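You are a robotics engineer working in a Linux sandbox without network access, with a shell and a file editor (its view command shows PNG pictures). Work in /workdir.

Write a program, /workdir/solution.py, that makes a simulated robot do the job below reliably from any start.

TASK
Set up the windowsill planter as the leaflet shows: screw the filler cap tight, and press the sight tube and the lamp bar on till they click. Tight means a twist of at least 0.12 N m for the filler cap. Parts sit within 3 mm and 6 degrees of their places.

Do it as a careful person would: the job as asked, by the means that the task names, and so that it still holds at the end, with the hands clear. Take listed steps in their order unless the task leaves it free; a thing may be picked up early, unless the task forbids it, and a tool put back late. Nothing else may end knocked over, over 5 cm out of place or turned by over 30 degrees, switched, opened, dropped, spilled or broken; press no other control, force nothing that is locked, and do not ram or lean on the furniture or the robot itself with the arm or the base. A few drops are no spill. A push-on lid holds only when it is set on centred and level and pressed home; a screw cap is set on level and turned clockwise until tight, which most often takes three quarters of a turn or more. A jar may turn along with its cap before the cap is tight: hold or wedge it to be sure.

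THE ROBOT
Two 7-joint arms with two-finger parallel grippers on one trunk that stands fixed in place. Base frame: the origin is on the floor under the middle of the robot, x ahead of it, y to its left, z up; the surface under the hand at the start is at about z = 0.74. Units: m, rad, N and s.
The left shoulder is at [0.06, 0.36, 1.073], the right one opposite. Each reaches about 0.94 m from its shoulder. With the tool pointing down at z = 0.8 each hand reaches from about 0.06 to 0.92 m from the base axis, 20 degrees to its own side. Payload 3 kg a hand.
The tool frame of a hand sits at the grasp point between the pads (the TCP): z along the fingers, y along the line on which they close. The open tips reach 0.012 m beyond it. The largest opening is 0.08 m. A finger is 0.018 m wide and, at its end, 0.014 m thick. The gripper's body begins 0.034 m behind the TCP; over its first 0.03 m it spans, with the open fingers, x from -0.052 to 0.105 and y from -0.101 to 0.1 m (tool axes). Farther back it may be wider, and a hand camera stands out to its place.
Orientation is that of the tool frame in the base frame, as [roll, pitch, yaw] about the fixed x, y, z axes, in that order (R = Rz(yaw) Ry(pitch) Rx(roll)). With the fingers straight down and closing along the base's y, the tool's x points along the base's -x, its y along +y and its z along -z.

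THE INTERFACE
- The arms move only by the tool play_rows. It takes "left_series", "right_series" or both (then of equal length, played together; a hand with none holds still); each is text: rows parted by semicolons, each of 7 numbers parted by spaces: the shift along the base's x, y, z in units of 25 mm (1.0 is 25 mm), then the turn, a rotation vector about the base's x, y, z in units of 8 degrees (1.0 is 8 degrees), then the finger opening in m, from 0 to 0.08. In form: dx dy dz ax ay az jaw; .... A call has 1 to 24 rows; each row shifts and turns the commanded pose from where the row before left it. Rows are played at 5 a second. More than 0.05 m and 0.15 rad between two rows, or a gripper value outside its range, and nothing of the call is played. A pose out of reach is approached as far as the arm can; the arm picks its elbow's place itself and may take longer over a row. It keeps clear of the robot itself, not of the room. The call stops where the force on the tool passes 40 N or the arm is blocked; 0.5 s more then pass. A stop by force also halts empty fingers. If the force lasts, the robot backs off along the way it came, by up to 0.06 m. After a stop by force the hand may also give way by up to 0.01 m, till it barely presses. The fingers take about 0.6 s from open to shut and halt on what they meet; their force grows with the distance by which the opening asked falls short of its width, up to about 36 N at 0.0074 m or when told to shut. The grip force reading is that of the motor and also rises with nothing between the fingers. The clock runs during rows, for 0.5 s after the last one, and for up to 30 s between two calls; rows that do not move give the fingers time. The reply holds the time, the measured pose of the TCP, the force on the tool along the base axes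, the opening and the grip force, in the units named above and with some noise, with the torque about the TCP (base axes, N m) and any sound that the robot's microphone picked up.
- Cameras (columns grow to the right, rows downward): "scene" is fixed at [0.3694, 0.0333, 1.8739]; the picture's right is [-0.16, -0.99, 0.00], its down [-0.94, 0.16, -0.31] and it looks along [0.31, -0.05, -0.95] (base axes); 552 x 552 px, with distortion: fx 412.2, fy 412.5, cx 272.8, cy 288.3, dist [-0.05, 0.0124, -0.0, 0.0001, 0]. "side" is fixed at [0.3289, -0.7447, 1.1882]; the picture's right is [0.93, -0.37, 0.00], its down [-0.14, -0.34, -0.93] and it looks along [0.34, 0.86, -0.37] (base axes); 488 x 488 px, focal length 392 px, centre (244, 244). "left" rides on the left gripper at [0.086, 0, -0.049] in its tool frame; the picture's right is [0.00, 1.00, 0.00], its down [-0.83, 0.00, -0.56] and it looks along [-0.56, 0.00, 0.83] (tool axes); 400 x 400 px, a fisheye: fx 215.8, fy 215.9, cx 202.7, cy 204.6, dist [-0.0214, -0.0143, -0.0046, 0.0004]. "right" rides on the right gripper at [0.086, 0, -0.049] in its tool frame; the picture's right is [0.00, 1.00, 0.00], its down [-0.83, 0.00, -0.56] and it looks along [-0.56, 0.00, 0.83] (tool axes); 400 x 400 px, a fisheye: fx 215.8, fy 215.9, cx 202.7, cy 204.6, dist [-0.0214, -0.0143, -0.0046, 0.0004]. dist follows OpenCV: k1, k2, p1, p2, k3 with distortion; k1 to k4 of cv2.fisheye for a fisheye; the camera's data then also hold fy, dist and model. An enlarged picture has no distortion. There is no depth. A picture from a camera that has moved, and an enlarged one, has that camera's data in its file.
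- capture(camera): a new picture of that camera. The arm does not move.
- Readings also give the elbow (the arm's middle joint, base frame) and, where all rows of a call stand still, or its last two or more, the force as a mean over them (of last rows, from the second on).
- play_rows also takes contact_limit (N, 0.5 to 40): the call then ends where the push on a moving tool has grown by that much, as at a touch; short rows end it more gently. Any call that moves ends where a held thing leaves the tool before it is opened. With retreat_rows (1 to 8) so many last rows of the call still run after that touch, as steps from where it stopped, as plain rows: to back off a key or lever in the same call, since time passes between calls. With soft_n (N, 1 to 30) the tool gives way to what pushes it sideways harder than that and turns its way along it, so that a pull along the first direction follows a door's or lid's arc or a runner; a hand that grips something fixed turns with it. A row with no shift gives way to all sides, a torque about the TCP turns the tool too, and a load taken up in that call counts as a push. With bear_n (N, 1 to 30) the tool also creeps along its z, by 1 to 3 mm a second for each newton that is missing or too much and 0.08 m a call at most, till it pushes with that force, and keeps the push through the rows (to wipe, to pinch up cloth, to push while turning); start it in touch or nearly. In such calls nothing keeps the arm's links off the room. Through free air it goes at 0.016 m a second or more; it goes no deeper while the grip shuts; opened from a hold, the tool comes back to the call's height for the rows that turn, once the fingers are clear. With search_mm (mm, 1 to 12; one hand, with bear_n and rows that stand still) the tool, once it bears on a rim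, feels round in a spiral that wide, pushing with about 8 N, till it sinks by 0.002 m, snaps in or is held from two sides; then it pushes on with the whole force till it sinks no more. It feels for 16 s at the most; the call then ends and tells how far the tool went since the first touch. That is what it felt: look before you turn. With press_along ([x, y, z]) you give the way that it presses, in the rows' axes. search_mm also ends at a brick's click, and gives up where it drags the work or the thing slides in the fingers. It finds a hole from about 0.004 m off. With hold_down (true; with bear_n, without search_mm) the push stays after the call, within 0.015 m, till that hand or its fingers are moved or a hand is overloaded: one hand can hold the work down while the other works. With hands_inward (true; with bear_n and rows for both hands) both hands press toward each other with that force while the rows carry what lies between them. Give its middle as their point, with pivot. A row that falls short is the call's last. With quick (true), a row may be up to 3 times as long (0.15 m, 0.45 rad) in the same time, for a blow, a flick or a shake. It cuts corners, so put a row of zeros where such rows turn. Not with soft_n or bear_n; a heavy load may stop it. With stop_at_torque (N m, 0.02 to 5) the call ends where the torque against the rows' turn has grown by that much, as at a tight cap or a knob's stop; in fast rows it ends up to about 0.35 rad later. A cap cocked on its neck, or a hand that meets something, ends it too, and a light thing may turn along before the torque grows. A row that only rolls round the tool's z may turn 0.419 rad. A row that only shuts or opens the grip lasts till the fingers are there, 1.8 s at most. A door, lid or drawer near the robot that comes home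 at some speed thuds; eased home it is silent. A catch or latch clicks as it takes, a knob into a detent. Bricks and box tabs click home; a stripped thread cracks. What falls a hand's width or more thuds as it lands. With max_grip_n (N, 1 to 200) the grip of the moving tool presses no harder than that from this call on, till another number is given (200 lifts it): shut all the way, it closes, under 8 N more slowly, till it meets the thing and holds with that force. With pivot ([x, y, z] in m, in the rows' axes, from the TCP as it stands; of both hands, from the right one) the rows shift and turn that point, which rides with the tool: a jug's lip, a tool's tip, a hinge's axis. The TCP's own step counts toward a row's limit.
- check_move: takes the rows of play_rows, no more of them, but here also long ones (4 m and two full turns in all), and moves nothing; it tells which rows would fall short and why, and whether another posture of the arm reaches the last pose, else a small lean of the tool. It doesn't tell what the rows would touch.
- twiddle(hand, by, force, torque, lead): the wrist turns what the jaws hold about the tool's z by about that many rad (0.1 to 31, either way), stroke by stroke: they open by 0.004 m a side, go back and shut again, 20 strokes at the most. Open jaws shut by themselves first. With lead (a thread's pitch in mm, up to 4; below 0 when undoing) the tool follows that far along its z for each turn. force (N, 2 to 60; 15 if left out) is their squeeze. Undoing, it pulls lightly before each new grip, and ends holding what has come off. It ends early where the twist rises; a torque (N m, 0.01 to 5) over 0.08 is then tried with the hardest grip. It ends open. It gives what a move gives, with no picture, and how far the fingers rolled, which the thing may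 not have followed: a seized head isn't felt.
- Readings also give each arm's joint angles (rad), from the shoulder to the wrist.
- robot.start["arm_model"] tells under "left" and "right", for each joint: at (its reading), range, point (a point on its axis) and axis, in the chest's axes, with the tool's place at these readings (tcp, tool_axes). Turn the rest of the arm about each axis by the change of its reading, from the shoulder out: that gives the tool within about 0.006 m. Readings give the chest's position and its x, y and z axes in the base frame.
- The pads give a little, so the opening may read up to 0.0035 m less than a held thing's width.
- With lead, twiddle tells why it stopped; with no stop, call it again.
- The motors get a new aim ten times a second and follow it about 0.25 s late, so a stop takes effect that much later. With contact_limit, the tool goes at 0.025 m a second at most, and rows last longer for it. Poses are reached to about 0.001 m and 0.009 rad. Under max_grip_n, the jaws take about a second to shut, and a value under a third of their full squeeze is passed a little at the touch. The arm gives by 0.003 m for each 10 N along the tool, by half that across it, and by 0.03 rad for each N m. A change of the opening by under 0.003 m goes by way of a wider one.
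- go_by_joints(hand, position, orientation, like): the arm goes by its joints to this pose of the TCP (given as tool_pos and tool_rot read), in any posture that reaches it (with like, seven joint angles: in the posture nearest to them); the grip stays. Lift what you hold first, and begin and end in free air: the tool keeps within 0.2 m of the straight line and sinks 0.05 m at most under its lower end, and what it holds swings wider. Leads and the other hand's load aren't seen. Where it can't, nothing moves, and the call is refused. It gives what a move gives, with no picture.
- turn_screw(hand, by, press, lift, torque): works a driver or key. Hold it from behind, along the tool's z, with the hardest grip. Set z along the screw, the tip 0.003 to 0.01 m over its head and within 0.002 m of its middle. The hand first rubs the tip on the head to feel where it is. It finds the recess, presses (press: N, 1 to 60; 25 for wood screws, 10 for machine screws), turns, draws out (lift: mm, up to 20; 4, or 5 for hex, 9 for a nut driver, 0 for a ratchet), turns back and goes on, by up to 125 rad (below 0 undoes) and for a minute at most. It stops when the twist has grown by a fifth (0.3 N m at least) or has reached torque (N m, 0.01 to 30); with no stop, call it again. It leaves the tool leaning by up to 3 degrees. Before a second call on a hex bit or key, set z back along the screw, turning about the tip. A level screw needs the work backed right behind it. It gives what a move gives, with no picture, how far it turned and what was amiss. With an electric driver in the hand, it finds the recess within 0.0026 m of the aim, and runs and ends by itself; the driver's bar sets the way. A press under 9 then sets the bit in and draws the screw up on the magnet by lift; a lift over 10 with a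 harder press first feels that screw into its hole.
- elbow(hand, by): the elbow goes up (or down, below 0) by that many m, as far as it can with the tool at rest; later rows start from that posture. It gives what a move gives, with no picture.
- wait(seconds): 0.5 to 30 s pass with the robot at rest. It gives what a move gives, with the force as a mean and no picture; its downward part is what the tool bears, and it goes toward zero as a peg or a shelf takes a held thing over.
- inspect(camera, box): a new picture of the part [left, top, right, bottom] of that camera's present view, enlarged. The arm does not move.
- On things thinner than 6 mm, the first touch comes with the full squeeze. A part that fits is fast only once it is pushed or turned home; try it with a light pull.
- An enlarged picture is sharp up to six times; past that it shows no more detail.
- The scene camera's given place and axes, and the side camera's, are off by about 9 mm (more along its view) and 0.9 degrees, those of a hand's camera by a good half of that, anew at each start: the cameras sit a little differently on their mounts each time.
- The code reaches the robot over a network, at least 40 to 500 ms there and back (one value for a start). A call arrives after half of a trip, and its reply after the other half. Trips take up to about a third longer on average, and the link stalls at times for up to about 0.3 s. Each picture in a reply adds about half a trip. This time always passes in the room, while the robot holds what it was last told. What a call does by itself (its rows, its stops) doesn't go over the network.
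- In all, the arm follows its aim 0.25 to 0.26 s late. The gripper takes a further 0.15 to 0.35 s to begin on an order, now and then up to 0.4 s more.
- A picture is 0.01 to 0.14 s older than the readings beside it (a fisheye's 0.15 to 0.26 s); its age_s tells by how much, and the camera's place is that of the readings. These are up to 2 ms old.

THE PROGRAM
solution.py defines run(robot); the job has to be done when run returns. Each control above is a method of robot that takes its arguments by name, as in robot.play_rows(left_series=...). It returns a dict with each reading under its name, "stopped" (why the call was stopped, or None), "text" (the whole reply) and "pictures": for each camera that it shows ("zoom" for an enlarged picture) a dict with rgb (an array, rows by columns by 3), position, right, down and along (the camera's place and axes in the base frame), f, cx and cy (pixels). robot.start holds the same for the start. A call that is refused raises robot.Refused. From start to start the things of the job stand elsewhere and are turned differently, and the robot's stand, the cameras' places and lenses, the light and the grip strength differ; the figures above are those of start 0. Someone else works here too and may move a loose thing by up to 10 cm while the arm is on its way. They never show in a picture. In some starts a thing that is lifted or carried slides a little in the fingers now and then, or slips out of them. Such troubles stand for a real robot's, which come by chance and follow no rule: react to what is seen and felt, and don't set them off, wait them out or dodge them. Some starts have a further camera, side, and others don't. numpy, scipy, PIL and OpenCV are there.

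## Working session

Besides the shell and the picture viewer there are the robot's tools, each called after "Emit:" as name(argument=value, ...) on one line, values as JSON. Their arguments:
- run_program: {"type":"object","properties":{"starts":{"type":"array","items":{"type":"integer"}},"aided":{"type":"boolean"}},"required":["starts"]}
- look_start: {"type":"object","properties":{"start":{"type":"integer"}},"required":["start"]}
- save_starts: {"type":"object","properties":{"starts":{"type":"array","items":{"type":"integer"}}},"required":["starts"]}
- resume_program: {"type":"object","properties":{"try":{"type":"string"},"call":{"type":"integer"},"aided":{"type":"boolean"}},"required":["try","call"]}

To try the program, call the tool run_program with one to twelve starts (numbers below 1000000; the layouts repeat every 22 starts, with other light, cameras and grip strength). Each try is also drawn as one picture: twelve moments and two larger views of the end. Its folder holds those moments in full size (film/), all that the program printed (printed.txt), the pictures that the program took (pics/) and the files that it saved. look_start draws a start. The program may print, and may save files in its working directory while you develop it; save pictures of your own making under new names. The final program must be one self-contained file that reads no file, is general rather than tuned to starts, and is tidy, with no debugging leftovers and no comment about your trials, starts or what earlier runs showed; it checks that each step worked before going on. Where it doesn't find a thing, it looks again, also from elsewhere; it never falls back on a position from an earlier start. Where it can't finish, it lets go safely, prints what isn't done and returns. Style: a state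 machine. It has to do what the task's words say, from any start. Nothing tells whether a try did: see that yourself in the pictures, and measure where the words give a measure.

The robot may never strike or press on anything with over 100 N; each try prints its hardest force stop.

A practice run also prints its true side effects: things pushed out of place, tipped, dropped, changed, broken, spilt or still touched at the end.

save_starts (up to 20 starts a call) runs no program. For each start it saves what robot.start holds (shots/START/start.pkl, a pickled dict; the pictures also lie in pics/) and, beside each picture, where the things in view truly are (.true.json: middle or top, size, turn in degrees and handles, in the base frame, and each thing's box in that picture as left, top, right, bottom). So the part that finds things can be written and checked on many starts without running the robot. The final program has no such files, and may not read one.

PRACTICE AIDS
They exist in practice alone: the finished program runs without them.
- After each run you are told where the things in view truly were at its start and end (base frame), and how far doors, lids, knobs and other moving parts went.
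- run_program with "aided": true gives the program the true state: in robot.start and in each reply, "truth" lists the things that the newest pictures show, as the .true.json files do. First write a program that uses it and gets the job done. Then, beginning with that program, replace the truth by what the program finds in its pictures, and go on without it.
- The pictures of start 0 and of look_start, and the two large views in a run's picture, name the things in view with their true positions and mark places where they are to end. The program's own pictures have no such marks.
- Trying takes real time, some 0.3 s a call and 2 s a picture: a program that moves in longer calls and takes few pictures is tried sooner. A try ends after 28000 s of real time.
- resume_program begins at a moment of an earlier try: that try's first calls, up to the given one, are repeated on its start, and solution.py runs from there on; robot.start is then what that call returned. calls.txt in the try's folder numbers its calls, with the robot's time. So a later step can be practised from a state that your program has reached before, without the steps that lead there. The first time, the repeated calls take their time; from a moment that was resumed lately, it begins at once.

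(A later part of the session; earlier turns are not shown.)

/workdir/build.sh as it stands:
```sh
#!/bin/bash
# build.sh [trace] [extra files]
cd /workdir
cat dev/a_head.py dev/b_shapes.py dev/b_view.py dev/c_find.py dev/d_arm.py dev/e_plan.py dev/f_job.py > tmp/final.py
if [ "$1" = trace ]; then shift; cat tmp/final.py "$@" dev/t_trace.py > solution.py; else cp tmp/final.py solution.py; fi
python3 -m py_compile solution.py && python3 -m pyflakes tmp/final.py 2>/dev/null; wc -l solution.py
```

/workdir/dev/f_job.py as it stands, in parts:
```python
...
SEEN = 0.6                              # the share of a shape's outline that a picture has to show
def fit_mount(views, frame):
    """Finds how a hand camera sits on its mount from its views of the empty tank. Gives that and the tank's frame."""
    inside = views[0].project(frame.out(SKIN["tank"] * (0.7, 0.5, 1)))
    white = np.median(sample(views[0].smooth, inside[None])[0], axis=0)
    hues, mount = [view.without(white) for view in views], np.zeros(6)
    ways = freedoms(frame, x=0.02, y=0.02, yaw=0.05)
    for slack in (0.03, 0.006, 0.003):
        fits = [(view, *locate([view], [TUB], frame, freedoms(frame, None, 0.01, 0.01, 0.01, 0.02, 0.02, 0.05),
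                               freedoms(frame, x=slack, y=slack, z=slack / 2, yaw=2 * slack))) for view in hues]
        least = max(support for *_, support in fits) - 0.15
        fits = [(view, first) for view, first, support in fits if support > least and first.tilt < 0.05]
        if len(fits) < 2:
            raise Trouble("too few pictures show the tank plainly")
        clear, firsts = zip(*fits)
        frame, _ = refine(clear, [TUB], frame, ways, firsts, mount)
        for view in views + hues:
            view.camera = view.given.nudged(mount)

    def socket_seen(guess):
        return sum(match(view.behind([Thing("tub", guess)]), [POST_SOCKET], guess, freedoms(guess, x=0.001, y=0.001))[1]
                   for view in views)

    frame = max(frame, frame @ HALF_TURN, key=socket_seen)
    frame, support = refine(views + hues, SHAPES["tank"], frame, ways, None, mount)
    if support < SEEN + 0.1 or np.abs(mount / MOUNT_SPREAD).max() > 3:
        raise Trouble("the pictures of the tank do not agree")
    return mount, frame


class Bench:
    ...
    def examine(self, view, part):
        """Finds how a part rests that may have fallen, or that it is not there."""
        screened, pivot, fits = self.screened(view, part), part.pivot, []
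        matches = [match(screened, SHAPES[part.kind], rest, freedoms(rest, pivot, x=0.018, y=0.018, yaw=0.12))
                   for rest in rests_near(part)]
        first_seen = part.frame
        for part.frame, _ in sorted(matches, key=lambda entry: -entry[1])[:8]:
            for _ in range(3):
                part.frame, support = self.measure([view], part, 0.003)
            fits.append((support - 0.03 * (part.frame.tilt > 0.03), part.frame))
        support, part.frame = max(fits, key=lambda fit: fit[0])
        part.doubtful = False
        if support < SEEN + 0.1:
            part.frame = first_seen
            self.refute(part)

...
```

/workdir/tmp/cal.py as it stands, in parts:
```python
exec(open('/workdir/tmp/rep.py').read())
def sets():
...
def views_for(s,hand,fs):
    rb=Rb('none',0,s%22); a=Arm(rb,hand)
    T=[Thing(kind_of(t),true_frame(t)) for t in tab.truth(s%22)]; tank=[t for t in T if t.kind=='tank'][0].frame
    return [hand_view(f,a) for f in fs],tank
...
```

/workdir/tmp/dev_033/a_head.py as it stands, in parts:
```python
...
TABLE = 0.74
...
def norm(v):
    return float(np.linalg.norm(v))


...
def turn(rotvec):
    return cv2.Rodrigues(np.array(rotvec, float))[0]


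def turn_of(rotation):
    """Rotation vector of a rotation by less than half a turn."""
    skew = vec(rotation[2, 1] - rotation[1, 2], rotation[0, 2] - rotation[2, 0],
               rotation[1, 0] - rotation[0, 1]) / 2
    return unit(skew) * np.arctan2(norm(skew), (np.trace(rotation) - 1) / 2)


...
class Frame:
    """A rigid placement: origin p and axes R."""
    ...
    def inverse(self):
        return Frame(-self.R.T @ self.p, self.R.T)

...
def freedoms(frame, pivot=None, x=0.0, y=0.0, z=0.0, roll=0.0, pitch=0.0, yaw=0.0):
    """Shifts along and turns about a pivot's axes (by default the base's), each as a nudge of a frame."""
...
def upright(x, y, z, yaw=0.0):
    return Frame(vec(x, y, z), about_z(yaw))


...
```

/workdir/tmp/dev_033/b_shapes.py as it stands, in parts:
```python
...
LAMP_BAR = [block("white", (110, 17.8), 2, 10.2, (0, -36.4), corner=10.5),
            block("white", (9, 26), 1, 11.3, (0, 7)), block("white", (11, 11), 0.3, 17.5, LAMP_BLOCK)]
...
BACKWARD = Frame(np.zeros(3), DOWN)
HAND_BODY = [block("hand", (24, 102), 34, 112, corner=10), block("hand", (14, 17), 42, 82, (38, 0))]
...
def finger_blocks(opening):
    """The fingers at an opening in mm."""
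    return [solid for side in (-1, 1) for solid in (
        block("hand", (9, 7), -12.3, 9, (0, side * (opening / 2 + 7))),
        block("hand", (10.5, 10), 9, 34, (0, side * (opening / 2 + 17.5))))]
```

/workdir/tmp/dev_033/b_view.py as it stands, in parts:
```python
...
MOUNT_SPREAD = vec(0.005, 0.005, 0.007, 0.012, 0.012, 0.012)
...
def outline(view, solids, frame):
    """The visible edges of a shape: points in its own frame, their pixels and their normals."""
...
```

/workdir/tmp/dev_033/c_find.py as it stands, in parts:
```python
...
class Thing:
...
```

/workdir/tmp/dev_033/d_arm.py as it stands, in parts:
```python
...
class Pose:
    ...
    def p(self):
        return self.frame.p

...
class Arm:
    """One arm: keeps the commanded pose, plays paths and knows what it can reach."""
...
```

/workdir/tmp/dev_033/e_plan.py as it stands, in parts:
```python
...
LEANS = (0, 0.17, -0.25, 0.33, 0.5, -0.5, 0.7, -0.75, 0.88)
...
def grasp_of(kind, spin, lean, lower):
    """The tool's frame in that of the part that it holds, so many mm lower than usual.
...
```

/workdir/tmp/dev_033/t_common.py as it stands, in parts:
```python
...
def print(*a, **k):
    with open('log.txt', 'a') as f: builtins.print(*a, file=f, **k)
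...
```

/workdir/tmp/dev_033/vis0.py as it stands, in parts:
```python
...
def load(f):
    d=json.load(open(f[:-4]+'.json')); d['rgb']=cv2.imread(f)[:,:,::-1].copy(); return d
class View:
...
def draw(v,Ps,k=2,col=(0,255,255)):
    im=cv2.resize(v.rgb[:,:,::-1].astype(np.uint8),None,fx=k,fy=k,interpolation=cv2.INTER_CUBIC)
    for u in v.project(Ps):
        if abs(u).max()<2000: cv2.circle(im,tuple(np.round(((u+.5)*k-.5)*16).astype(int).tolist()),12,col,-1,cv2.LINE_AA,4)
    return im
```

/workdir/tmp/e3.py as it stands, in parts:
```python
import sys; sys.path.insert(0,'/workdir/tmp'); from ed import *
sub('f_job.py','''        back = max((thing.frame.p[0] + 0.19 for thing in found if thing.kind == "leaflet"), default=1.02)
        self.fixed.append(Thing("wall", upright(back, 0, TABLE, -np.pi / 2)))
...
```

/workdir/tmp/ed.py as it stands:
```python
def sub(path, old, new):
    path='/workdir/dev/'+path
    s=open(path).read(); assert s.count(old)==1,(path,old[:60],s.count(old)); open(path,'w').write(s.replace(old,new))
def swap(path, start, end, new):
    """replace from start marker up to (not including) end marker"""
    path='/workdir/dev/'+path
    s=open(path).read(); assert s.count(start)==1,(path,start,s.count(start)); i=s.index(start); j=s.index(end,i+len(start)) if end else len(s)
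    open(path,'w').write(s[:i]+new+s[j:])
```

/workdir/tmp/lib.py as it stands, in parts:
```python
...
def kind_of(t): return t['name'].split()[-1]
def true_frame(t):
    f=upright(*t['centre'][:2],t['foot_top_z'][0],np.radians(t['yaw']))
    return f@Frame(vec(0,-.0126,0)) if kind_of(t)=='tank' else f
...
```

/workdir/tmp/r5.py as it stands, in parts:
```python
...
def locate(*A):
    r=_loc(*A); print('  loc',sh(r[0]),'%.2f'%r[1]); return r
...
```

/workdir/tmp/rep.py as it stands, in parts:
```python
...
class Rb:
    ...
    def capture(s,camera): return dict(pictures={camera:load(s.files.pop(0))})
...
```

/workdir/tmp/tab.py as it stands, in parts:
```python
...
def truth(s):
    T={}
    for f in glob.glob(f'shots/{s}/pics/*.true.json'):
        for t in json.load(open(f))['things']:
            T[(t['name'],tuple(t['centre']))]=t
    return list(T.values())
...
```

```bash
cd /workdir; export OMP_NUM_THREADS=1; python3 - <<'E'
import sys; sys.path.insert(0,'/workdir/tmp')
from ed import *
sub('f_job.py',"if support < SEEN + 0.1 or np.abs(mount / MOUNT_SPREAD).max() > 3:","if support < SEEN + 0.1:")
E
cat > tmp/cal2.py <<'E'
__name__='x'; exec(open('/workdir/tmp/cal.py').read())
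ref={**pickle.load(open('tmp/cal_new_0.pkl','rb')),**pickle.load(open('tmp/cal_new_1.pkl','rb'))}
for s,hand,fs in sets():
    if (s,hand[0]) not in [(131,'l'),(21,'l'),(124,'l'),(12,'r'),(125,'l'),(77,'l')]: continue
    o=[]
    for seed in range(6):
        V,tank=views_for(s,hand,fs); r=np.random.default_rng(seed); g=upright(*(tank.p[:2]+r.normal(0,.007,2)),TABLE,tank.yaw+r.normal(0,.03))
        try: m,f=fit_mount(V,g); o.append('%.1f'%(1000*np.abs(m-ref[s,hand]).max()))
        except Trouble as e: o.append(str(e))
    print(s,hand,o,flush=True)
E
(timeout 400 python3 tmp/cal2.py > tmp/o2.txt 2>&1 &)
for s in 124 126 129; do echo == $s; ls runs/033_start$s/pics/*.png | xargs -n1 basename | sed 's/.png//;s/_zoom/z/;s/_left/l/;s/_right/r/;s/_scene/SCENE/' | tr '\n' ' ' | cut -c150-; echo; done
```

```text
== 124
1z 071l 073z 081z 084l 086l 088l 098l 100l 107l 110l 113l 115l 126l 128l 130z 139l 142z 148z 152l 260z 263l 265l 267z 274l 276z 287l 289z 297l 299z 305z 307l 309z 317l 319z 324z 327l 329z 337z 345l 347z 350SCENE 351z 352z 353z 354z 355z 356z 358r 362l 365l 367z 375l 377z 384z 386l 389z 397l 399z 405z 407l 409z 417l 419z 426z 428l 430z 438l 440z 446z 448l 450z 459l 461z 468z 472r 474z 484r 486z 494z 496r 498z 506r 508z 517z 519r 521z 528r 530r 536z 539r 541r 543r 552r 554r 563r 565r 573r 575r 583r 585r 592r 594r 600r 602r 610r 612r 618r 620r 628r 630r 637r 639r 652SCENE 653z 654z 655z 656z 657z 658z 660r 662r 664r 673r 675r 

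== 126
0z 069l 072z 079z 081l 084l 086l 097l 099l 106l 108l 110z 119l 121z 127z 130l 231z 233l 235l 237z 245l 247z 258l 260z 268l 270z 277z 279l 281z 290l 292z 299z 303l 305z 313z 321l 323z 330l 332z 339z 343r 345z 354r 356z 364z 366r 369z 377r 379z 385z 387r 390z 397r 399z 405z 407r 409z 417r 419z 424z 426r 428z 436r 438z 448z 450r 452z 460r 462z 469z 471r 473z 480r 482r 488z 490r 492r 494r 503SCENE 504z 505z 506z 507z 508z 509z 511r 513r 515r 523r 526r 

== 129
1z 070l 073z 081z 084l 086l 088l 098l 100l 107l 109l 112z 120l 122z 128z 131l 241z 243l 245l 247z 255l 257z 268l 270z 279l 281z 287z 289l 291z 299l 301z 306z 309l 311z 318l 320z 326z 328l 330z 337l 339z 347z 349l 351z 358l 360z 367z 369l 371z 378l 380z 387z 389l 391z 398l 400z 407z 409l 411z 418l 420z 427z 430r 432z 441z 450r 452z 459r 461z 470z 472r 474z 482r 484r 491z 494r 498l 500l 508l 510l 518l 520l 527l 529l 537l 539l 546l 548l 556l 558l 567SCENE 568z 569z 570z 571z 572z 573z 575r 577r 579r 590r 592r 
```

```bash
cd /workdir; python3 - <<'E'
from PIL import Image
fs=['runs/033_start124/pics/%d_right.png'%n for n in (543,552,554,675)]+['runs/033_start129/pics/%d_left.png'%n for n in (500,508,510)]+['runs/033_start129/pics/592_right.png']
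ims=[Image.open(f).convert('RGB').resize((480,480)) for f in fs]
W=Image.new('RGB',(1920,960))
for i,im in enumerate(ims): W.paste(im,(480*(i%4),480*(i//4)))
W.save('tmp/v.png')
E
cat tmp/o2.txt
```

```text
(no output)
```

View /workdir/tmp/v.png

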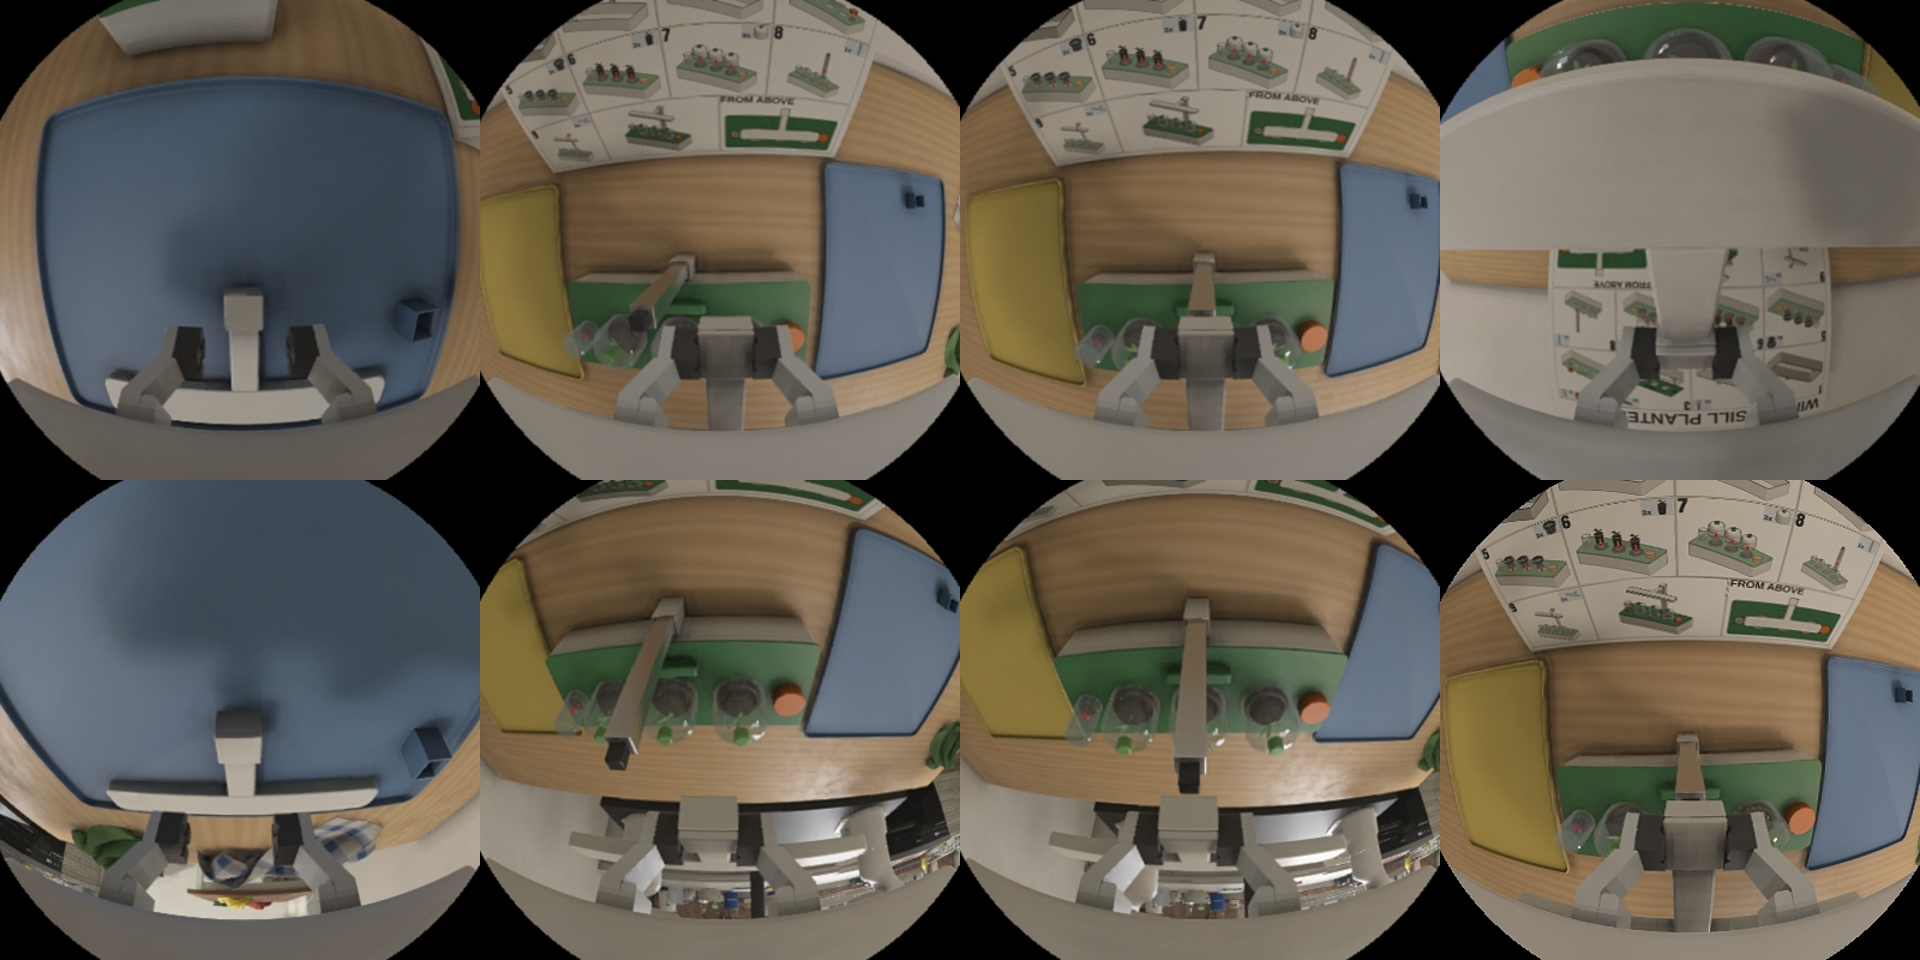

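```bash
cd /workdir; cat tmp/o2.txt; for s in 124 129; do echo == $s; grep -n "capture\|inspect" runs/033_start$s/calls.txt | tail -42 | head -22 | awk '{printf "%s(%s) ", $1,$2}'; echo; done; cat runs/033_start124/pics/554_right.json | cut -c1-700; echo; cat runs/033_start129/pics/510_left.json | cut -c1-700
```

```text
== 124
463:463(910.6) 471:471(923.5) 473:473(929.9) 475:475(934.0) 482:482(946.9) 484:484(949.6) 490:490(962.3) 492:492(966.6) 494:494(973.5) 496:496(977.8) 505:505(998.3) 507:507(1001.0) 516:516(1014.5) 518:518(1017.2) 525:525(1027.4) 527:527(1030.1) 535:535(1041.8) 537:537(1044.5) 544:544(1054.8) 546:546(1057.5) 552:552(1067.1) 554:554(1069.7) 
== 129
378:378(708.4) 384:384(719.8) 387:387(733.3) 389:389(736.4) 398:398(751.2) 406:406(771.4) 408:408(775.2) 415:415(788.2) 417:417(791.2) 425:425(804.7) 427:427(810.6) 429:429(814.8) 437:437(830.1) 439:439(832.9) 446:446(846.3) 448:448(850.8) 452:452(864.5) 454:454(868.3) 462:462(882.9) 464:464(885.7) 471:471(897.4) 473:473(900.2) 
{"position": [0.8565, 0.03, 1.0637], "right": [-0.0172, -0.9998, -0.0107], "down": [-0.9944, 0.016, 0.1045], "along": [-0.1043, 0.0124, -0.9945], "f": 215.8, "cx": 202.7, "cy": 204.6, "fy": 215.9, "dist": [-0.0214, -0.0143, -0.0046, 0.0004], "model": "fisheye", "age_s": 0.194}

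{"position": [0.8183, 0.1843, 1.0022], "right": [0.0143, -0.9999, -0.0024], "down": [-0.6616, -0.0112, 0.7498], "along": [-0.7497, -0.0092, -0.6616], "f": 215.8, "cx": 202.7, "cy": 204.6, "fy": 215.9, "dist": [-0.0214, -0.0143, -0.0046, 0.0004], "model": "fisheye", "age_s": 0.195}
```

```bash
cd /workdir; cat > solution.py <<'E'
def run(robot):
    r=robot.start
    for h in ('left','right'): print(h,r[h+'_tool_pos'],r[h+'_tool_rot'],r[h+'_ft_force'],r[h+'_moment'],r[h+'_grip_width'])
    r=robot.capture(camera='scene')
    for t in r['truth']:
        if t['name'].split()[-1] in ('bar','post','tank'): print({k:v for k,v in t.items() if k!='box'})
    for h in ('left','right'):
        r=robot.capture(camera=h)
        for t in r['truth']:
            if t['name'].split()[-1] in ('bar','post'): print(h,{k:v for k,v in t.items() if k!='box'})
E
```

```text
(no output)
```

Emit:
resume_program(try="033_start124", call=513, aided=true)

```text
start 124: the program ran to its end; ended at 1011 s after 3 calls; force stops 0; side effects: pl lamp is still touched; picture: runs/034_start124/film.png
truly, at the start (base frame, m): planter tank middle [0.757, 0.035, 0.77], turned -90.0 degrees; level float middle [0.565, -0.003, 0.78], turned -108.0 degrees; planter deck middle [0.759, 0.421, 0.756], turned 0.0 degrees; net pot middle [0.638, 0.032, 0.761], turned 86.0 degrees; seedling middle [0.639, -0.031, 0.774], turned -116.0 degrees; seedling dome middle [0.884, -0.025, 0.772], turned -111.0 degrees; net pot middle [0.568, 0.18, 0.761], turned -63.0 degrees; seedling middle [0.582, -0.095, 0.774], turned 54.0 degrees; seedling dome middle [0.502, -0.173, 0.772], turned 165.0 degrees; net pot middle [0.687, 0.266, 0.765], turned -27.0 degrees; seedling middle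 [0.645, -0.105, 0.774], turned 24.0 degrees; seedling dome middle [0.768, -0.226, 0.776], turned -117.0 degrees; lamp post middle [0.887, -0.32, 0.845], turned -90.0 degrees; sight tube middle [0.482, 0.203, 0.765], turned -147.0 degrees; filler cap middle [0.863, 0.179, 0.748], turned 85.0 degrees; lamp bar middle [0.762, -0.346, 0.753], turned 0.0 degrees
truly, at the end (base frame, m): planter tank middle [0.741, 0.034, 0.77], turned -90.0 degrees; level float middle [0.722, 0.159, 0.785], turned -159.0 degrees; planter deck middle [0.729, 0.034, 0.807], turned -90.0 degrees; net pot middle [0.722, -0.036, 0.794], turned 55.0 degrees; seedling middle [0.723, 0.105, 0.81], turned -146.0 degrees; seedling dome middle [0.722, -0.036, 0.837], turned 169.0 degrees; net pot middle [0.722, 0.034, 0.794], turned -64.0 degrees; seedling middle [0.722, 0.035, 0.81], turned 75.0 degrees; seedling dome middle [0.722, 0.035, 0.837], turned -175.0 degrees; net pot middle [0.723, 0.104, 0.794], turned -98.0 degrees; seedling middle [0.721, -0.035, 0.81], turned -25.0 degrees; seedling dome middle [0.723, 0.105, 0.837], turned 83.0 degrees; lamp post middle [0.801, 0.034, 0.846], turned -90.0 degrees; sight tube middle [0.722, 0.158, 0.83], turned -147.0 degrees; filler cap middle [0.721, -0.09, 0.813], turned 112.0 degrees; lamp bar middle [0.759, 0.033, 0.949], turned -90.0 degrees
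left [0.2902, 0.5702, 1.0487] [-3.141, 0.0, -2.841] [-0.5, 0.1, -0.3] [-0.01, -0.05, -0.03] 0.0292
right [0.802, 0.0328, 0.9537] [-3.112, -0.396, -0.014] [0.5, -0.6, 6.5] [-0.09, -0.18, -0.02] 0.0215
{'name': 'planter tank', 'centre': [0.741, 0.034, 0.77], 'size': [0.3, 0.141, 0.061], 'yaw': -90.0, 'tilt': 0, 'foot_top_z': [0.74, 0.801]}
{'name': 'lamp post', 'centre': [0.801, 0.034, 0.846], 'size': [0.016, 0.016, 0.203], 'yaw': -90.0, 'tilt': 1, 'foot_top_z': [0.745, 0.948]}
{'name': 'lamp bar', 'centre': [0.759, 0.033, 0.949], 'size': [0.22, 0.109, 0.018], 'yaw': -90.0, 'tilt': 6, 'foot_top_z': [0.932, 0.966]}
left {'name': 'lamp post', 'centre': [0.801, 0.034, 0.846], 'size': [0.016, 0.016, 0.203], 'yaw': -90.0, 'tilt': 1, 'foot_top_z': [0.745, 0.948]}
left {'name': 'lamp bar', 'centre': [0.759, 0.033, 0.949], 'size': [0.22, 0.109, 0.018], 'yaw': -90.0, 'tilt': 6, 'foot_top_z': [0.932, 0.966]}
right {'name': 'lamp post', 'centre': [0.801, 0.034, 0.846], 'size': [0.016, 0.016, 0.203], 'yaw': -90.0, 'tilt': 1, 'foot_top_z': [0.745, 0.948]}
right {'name': 'lamp bar', 'centre': [0.759, 0.033, 0.949], 'size': [0.22, 0.109, 0.018], 'yaw': -90.0, 'tilt': 6, 'foot_top_z': [0.932, 0.966]}
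```

Emit:
resume_program(try="033_start129", call=468, aided=true)

```text
start 129: the program ran to its end; ended at 894 s after 3 calls; force stops 0; side effects: pl lamp is still touched; picture: runs/035_start129/film.png
truly, at the start (base frame, m): planter tank middle [0.657, 0.185, 0.77], turned -90.0 degrees; level float middle [0.527, 0.229, 0.78], turned 17.0 degrees; planter deck middle [0.667, 0.563, 0.756], turned 0.0 degrees; net pot middle [0.373, 0.395, 0.761], turned 137.0 degrees; seedling middle [0.392, -0.076, 0.774], turned 97.0 degrees; seedling dome middle [0.487, 0.121, 0.772], turned 130.0 degrees; net pot middle [0.778, 0.287, 0.761], turned -83.0 degrees; seedling middle [0.415, 0.0, 0.774], turned 151.0 degrees; seedling dome middle [0.639, -0.061, 0.776], turned -164.0 degrees; net pot middle [0.782, 0.454, 0.765], turned -145.0 degrees; seedling middle [0.544, 0.038, 0.774], turned 145.0 degrees; seedling dome middle [0.887, -0.113, 0.772], turned -73.0 degrees; lamp post middle [0.787, -0.17, 0.845], turned -90.0 degrees; sight tube middle [0.585, 0.425, 0.769], turned -154.0 degrees; filler cap middle [0.468, 0.297, 0.748], turned 146.0 degrees; lamp bar middle [0.662, -0.196, 0.753], turned 0.0 degrees
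truly, at the end (base frame, m): planter tank middle [0.659, 0.183, 0.77], turned -89.0 degrees; level float middle [0.637, 0.307, 0.785], turned -52.0 degrees; planter deck middle [0.647, 0.182, 0.807], turned -89.0 degrees; net pot middle [0.64, 0.182, 0.794], turned 118.0 degrees; seedling middle [0.639, 0.182, 0.81], turned 128.0 degrees; seedling dome middle [0.64, 0.183, 0.837], turned 141.0 degrees; net pot middle [0.639, 0.251, 0.794], turned -162.0 degrees; seedling middle [0.639, 0.112, 0.81], turned 152.0 degrees; seedling dome middle [0.638, 0.251, 0.837], turned -142.0 degrees; net pot middle [0.64, 0.111, 0.794], turned 136.0 degrees; seedling middle [0.638, 0.252, 0.81], turned 96.0 degrees; seedling dome middle [0.639, 0.11, 0.837], turned -52.0 degrees; lamp post middle [0.719, 0.183, 0.847], turned -179.0 degrees; sight tube middle [0.638, 0.306, 0.83], turned -143.0 degrees; filler cap middle [0.641, 0.058, 0.813], turned 135.0 degrees; lamp bar middle [0.677, 0.182, 0.95], turned -89.0 degrees
left [0.7215, 0.1827, 0.9533] [-3.136, 0.363, 0.018] [0.5, 0.9, 0.8] [0.09, -0.17, -0.01] 0.022
right [0.2905, -0.5718, 1.0522] [3.141, 0.001, 2.845] [0.5, -0.5, 1.3] [0.01, 0.0, 0.02] 0.0296
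{'name': 'planter tank', 'centre': [0.659, 0.183, 0.77], 'size': [0.3, 0.141, 0.061], 'yaw': -89.0, 'tilt': 0, 'foot_top_z': [0.74, 0.801]}
{'name': 'lamp post', 'centre': [0.719, 0.183, 0.847], 'size': [0.016, 0.016, 0.203], 'yaw': -179.0, 'tilt': 1, 'foot_top_z': [0.745, 0.948]}
{'name': 'lamp bar', 'centre': [0.677, 0.182, 0.95], 'size': [0.22, 0.109, 0.018], 'yaw': -89.0, 'tilt': 6, 'foot_top_z': [0.935, 0.965]}
left {'name': 'lamp post', 'centre': [0.719, 0.183, 0.847], 'size': [0.016, 0.016, 0.203], 'yaw': -179.0, 'tilt': 1, 'foot_top_z': [0.745, 0.948]}
left {'name': 'lamp bar', 'centre': [0.677, 0.182, 0.95], 'size': [0.22, 0.109, 0.018], 'yaw': -89.0, 'tilt': 6, 'foot_top_z': [0.935, 0.965]}
right {'name': 'lamp post', 'centre': [0.719, 0.183, 0.847], 'size': [0.016, 0.016, 0.203], 'yaw': -179.0, 'tilt': 1, 'foot_top_z': [0.745, 0.948]}
right {'name': 'lamp bar', 'centre': [0.677, 0.182, 0.95], 'size': [0.22, 0.109, 0.018], 'yaw': -89.0, 'tilt': 6, 'foot_top_z': [0.935, 0.965]}
```

```bash
cd /workdir; ./build.sh; cat tmp/o2.txt
```

```text
2015 solution.py
131 left ['0.1', '0.1', '0.1', '0.0', '0.1', '0.1']
125 left ['0.0', '0.0', '0.1', '0.0', '0.1', '0.1']
124 left ['0.0', '0.0', '0.1', '0.0', '0.0', '0.0']
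77 left ['0.1', '0.0', '0.1', '0.0', '0.0', '0.0']
21 left ['0.0', '0.0', '0.1', '0.0', '0.0', '0.0']
12 right ['0.0', '0.1', '0.0', '0.0', '0.1', '0.0']
```

```bash
cd /workdir; export OMP_NUM_THREADS=1; cat > tmp/bar.py <<'E'
__name__='x'; exec(open('/workdir/tmp/cal.py').read())
ref={**pickle.load(open('tmp/cal_new_0.pkl','rb')),**pickle.load(open('tmp/cal_new_1.pkl','rb'))}
def cases():
    out=[]
    for d in sorted(os.listdir('runs')):
        if d[:3] not in ('031','033'): continue
        s=int(d.split('start')[1])
        if 'The planter is set up' not in open(f'runs/{d}/printed.txt').read(): continue
        out.append((s,sorted(glob.glob(f'runs/{d}/pics/*.png'))[-1]))
    return out+[(124,'runs/033_start124/pics/554_right.png'),(129,'runs/033_start129/pics/510_left.png')]
def setup(s,f):
    hand=f.split('_')[-1][:-4]; a=Arm(Rb('none',0,s%22),hand); v=View(load(f),ref[s,hand]); tool=v.given@a.eye.inverse()
    v.screens=[(x,tool@BACKWARD) for x in finger_blocks(22)+HAND_BODY]
    T=[Thing(kind_of(t),true_frame(t)) for t in tab.truth(s%22)]; tank=[t for t in T if t.kind=='tank'][0].frame
    spin,lean=min(itertools.product((np.pi/2,1.5*np.pi),LEANS),key=lambda g:norm((tool@grasp_of('bar',*g,0).inverse()).R-tank.R))
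    return v,tool,grasp_of('bar',spin,lean,0).inverse(),spin,lean
if len(sys.argv)>1:
  ims=[]
  for s,f in cases():
    v,tool,held,spin,lean=setup(s,f); o=[]
    for swing in (0,-.11,.11,-.22,.22):
        guess=tool@Frame(np.zeros(3),turn((0,swing,0)))@held
        fr,su=locate([v],LAMP_BAR,guess,freedoms(guess,tool,0.002,0.0005,0.002,0.02,0.04,0.01),freedoms(guess,tool,x=0.005,z=0.007,pitch=0.06))
        rel=tool.inverse()@fr@held.inverse(); o.append('%.2f/%+.2f/n%d'%(su,turn_of(rel.R)[1],len(outline(v,LAMP_BAR,fr)[0])))
        if f[-13:] in ('554_right.png','/510_left.png') and abs(swing)<.2: ims.append(draw(v,[(LAMP_BAR,fr)],2)[440:780,100:700])
    print(s,'spin %.1f lean %+.2f'%(spin,lean),' '.join(o),flush=True)
  cv2.imwrite('tmp/v.png',np.vstack([np.hstack(ims[:3]),np.hstack(ims[3:])]))
E
timeout 300 python3 tmp/bar.py 1; grep -h "held moved" runs/0[2-3]*/log.txt | awk '{for(i=1;i<=NF;i++) if($i=="turn" && $(i+1)>3.5) print}' | cut -c1-130 | head -40
```

```text
111 spin 4.7 lean +0.33 0.99/+0.01/n69 1.00/-0.08/n37 1.00/+0.01/n65 0.95/-0.19/n28 0.96/+0.15/n55
112 spin 4.7 lean +0.17 0.92/+0.02/n74 0.74/-0.17/n68 0.92/+0.02/n71 0.73/-0.16/n70 0.53/+0.18/n93
113 spin 1.6 lean +0.00 0.91/+0.01/n129 0.90/+0.00/n129 0.96/+0.09/n129 0.59/-0.16/n154 0.96/+0.16/n129
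114 spin 1.6 lean +0.00 1.00/-0.01/n117 1.00/-0.01/n118 0.93/+0.03/n120 0.90/-0.07/n125 0.90/+0.14/n121
115 spin 1.6 lean +0.00 0.90/+0.01/n130 0.85/-0.09/n128 0.92/+0.01/n130 0.83/-0.10/n130 0.78/+0.12/n132
116 spin 4.7 lean +0.50 1.00/-0.02/n37 0.97/-0.10/n36 1.00/+0.02/n36 0.94/-0.16/n37 0.90/+0.16/n31
117 spin 1.6 lean +0.00 1.00/-0.01/n95 1.00/-0.01/n96 0.95/+0.03/n93 0.60/-0.19/n133 0.94/+0.19/n81
118 spin 4.7 lean +0.33 0.94/+0.04/n66 0.93/+0.03/n68 0.92/+0.11/n64 0.92/-0.09/n39 0.84/+0.24/n55
119 spin 1.6 lean -0.25 0.95/+0.08/n88 0.90/-0.07/n87 0.97/+0.14/n90 0.50/-0.18/n124 0.97/+0.14/n90
120 spin 1.6 lean +0.00 0.94/+0.01/n133 0.93/-0.00/n133 0.96/+0.08/n134 0.54/-0.16/n157 0.92/+0.13/n134
122 spin 4.7 lean +0.17 0.70/+0.04/n92 0.66/-0.11/n71 0.72/+0.04/n91 0.62/-0.18/n77 0.59/+0.19/n83
123 spin 1.6 lean +0.00 0.86/+0.01/n153 0.88/-0.08/n153 0.85/+0.01/n153 0.91/-0.09/n153 0.86/+0.09/n152
124 spin 1.6 lean -0.25 0.92/+0.01/n103 0.92/+0.01/n104 0.94/+0.10/n101 0.52/-0.20/n132 0.87/+0.25/n67
125 spin 1.6 lean +0.00 1.00/-0.01/n131 1.00/-0.01/n131 1.00/-0.00/n130 0.90/-0.08/n136 0.91/+0.11/n134
126 spin 1.6 lean +0.00 0.88/-0.00/n103 0.88/-0.01/n104 0.90/+0.00/n103 0.84/-0.04/n104 0.84/+0.18/n81
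127 spin 1.6 lean -0.25 0.97/+0.02/n91 0.91/-0.08/n87 0.93/+0.10/n90 0.49/-0.17/n117 0.94/+0.11/n93
128 spin 4.7 lean +0.17 0.72/-0.02/n104 0.69/-0.17/n70 0.56/+0.00/n102 0.74/-0.21/n73 0.62/+0.25/n73
129 spin 4.7 lean +0.50 0.81/-0.02/n67 0.90/-0.07/n70 0.97/+0.03/n67 0.97/-0.16/n32 0.87/+0.15/n60
130 spin 4.7 lean +0.50 0.97/+0.00/n66 0.94/-0.02/n68 0.96/+0.01/n68 0.97/-0.04/n67 0.92/+0.17/n57
132 spin 1.6 lean +0.00 0.93/+0.00/n129 0.92/-0.02/n131 0.95/+0.06/n131 0.86/-0.07/n133 0.94/+0.14/n130
143 spin 4.7 lean +0.50 0.96/-0.01/n26 0.96/-0.06/n27 0.92/+0.09/n26 0.95/-0.21/n22 0.92/+0.17/n25
124 spin 4.7 lean +0.50 0.97/-0.01/n32 0.94/-0.07/n32 0.79/+0.16/n63 0.90/-0.19/n27 0.85/+0.17/n27
129 spin 4.7 lean -0.25 0.58/+0.01/n102 0.57/-0.12/n100 0.70/+0.11/n85 0.60/-0.17/n100 0.56/+0.18/n97
   held moved [-3.6  0.4  5.8] turn 4.2 w 21.5 err [-6.2  0.2 -1.8] tilt 4.0/6 yaw 0.5
   held moved [ 0.1 -0.6  5.9] turn 5.1 w 21.5 err [-0.4  0.6 -1.6] tilt 5.2/5 yaw -0.8
   held moved [0.4 0.  1.4] turn 3.8 w 21.6 err [ 0.4  0.  -1.2] tilt 3.7/0 yaw -0.3
   held moved [ 0.7  1.7 -1.4] turn 4.3 w 34.0 
```

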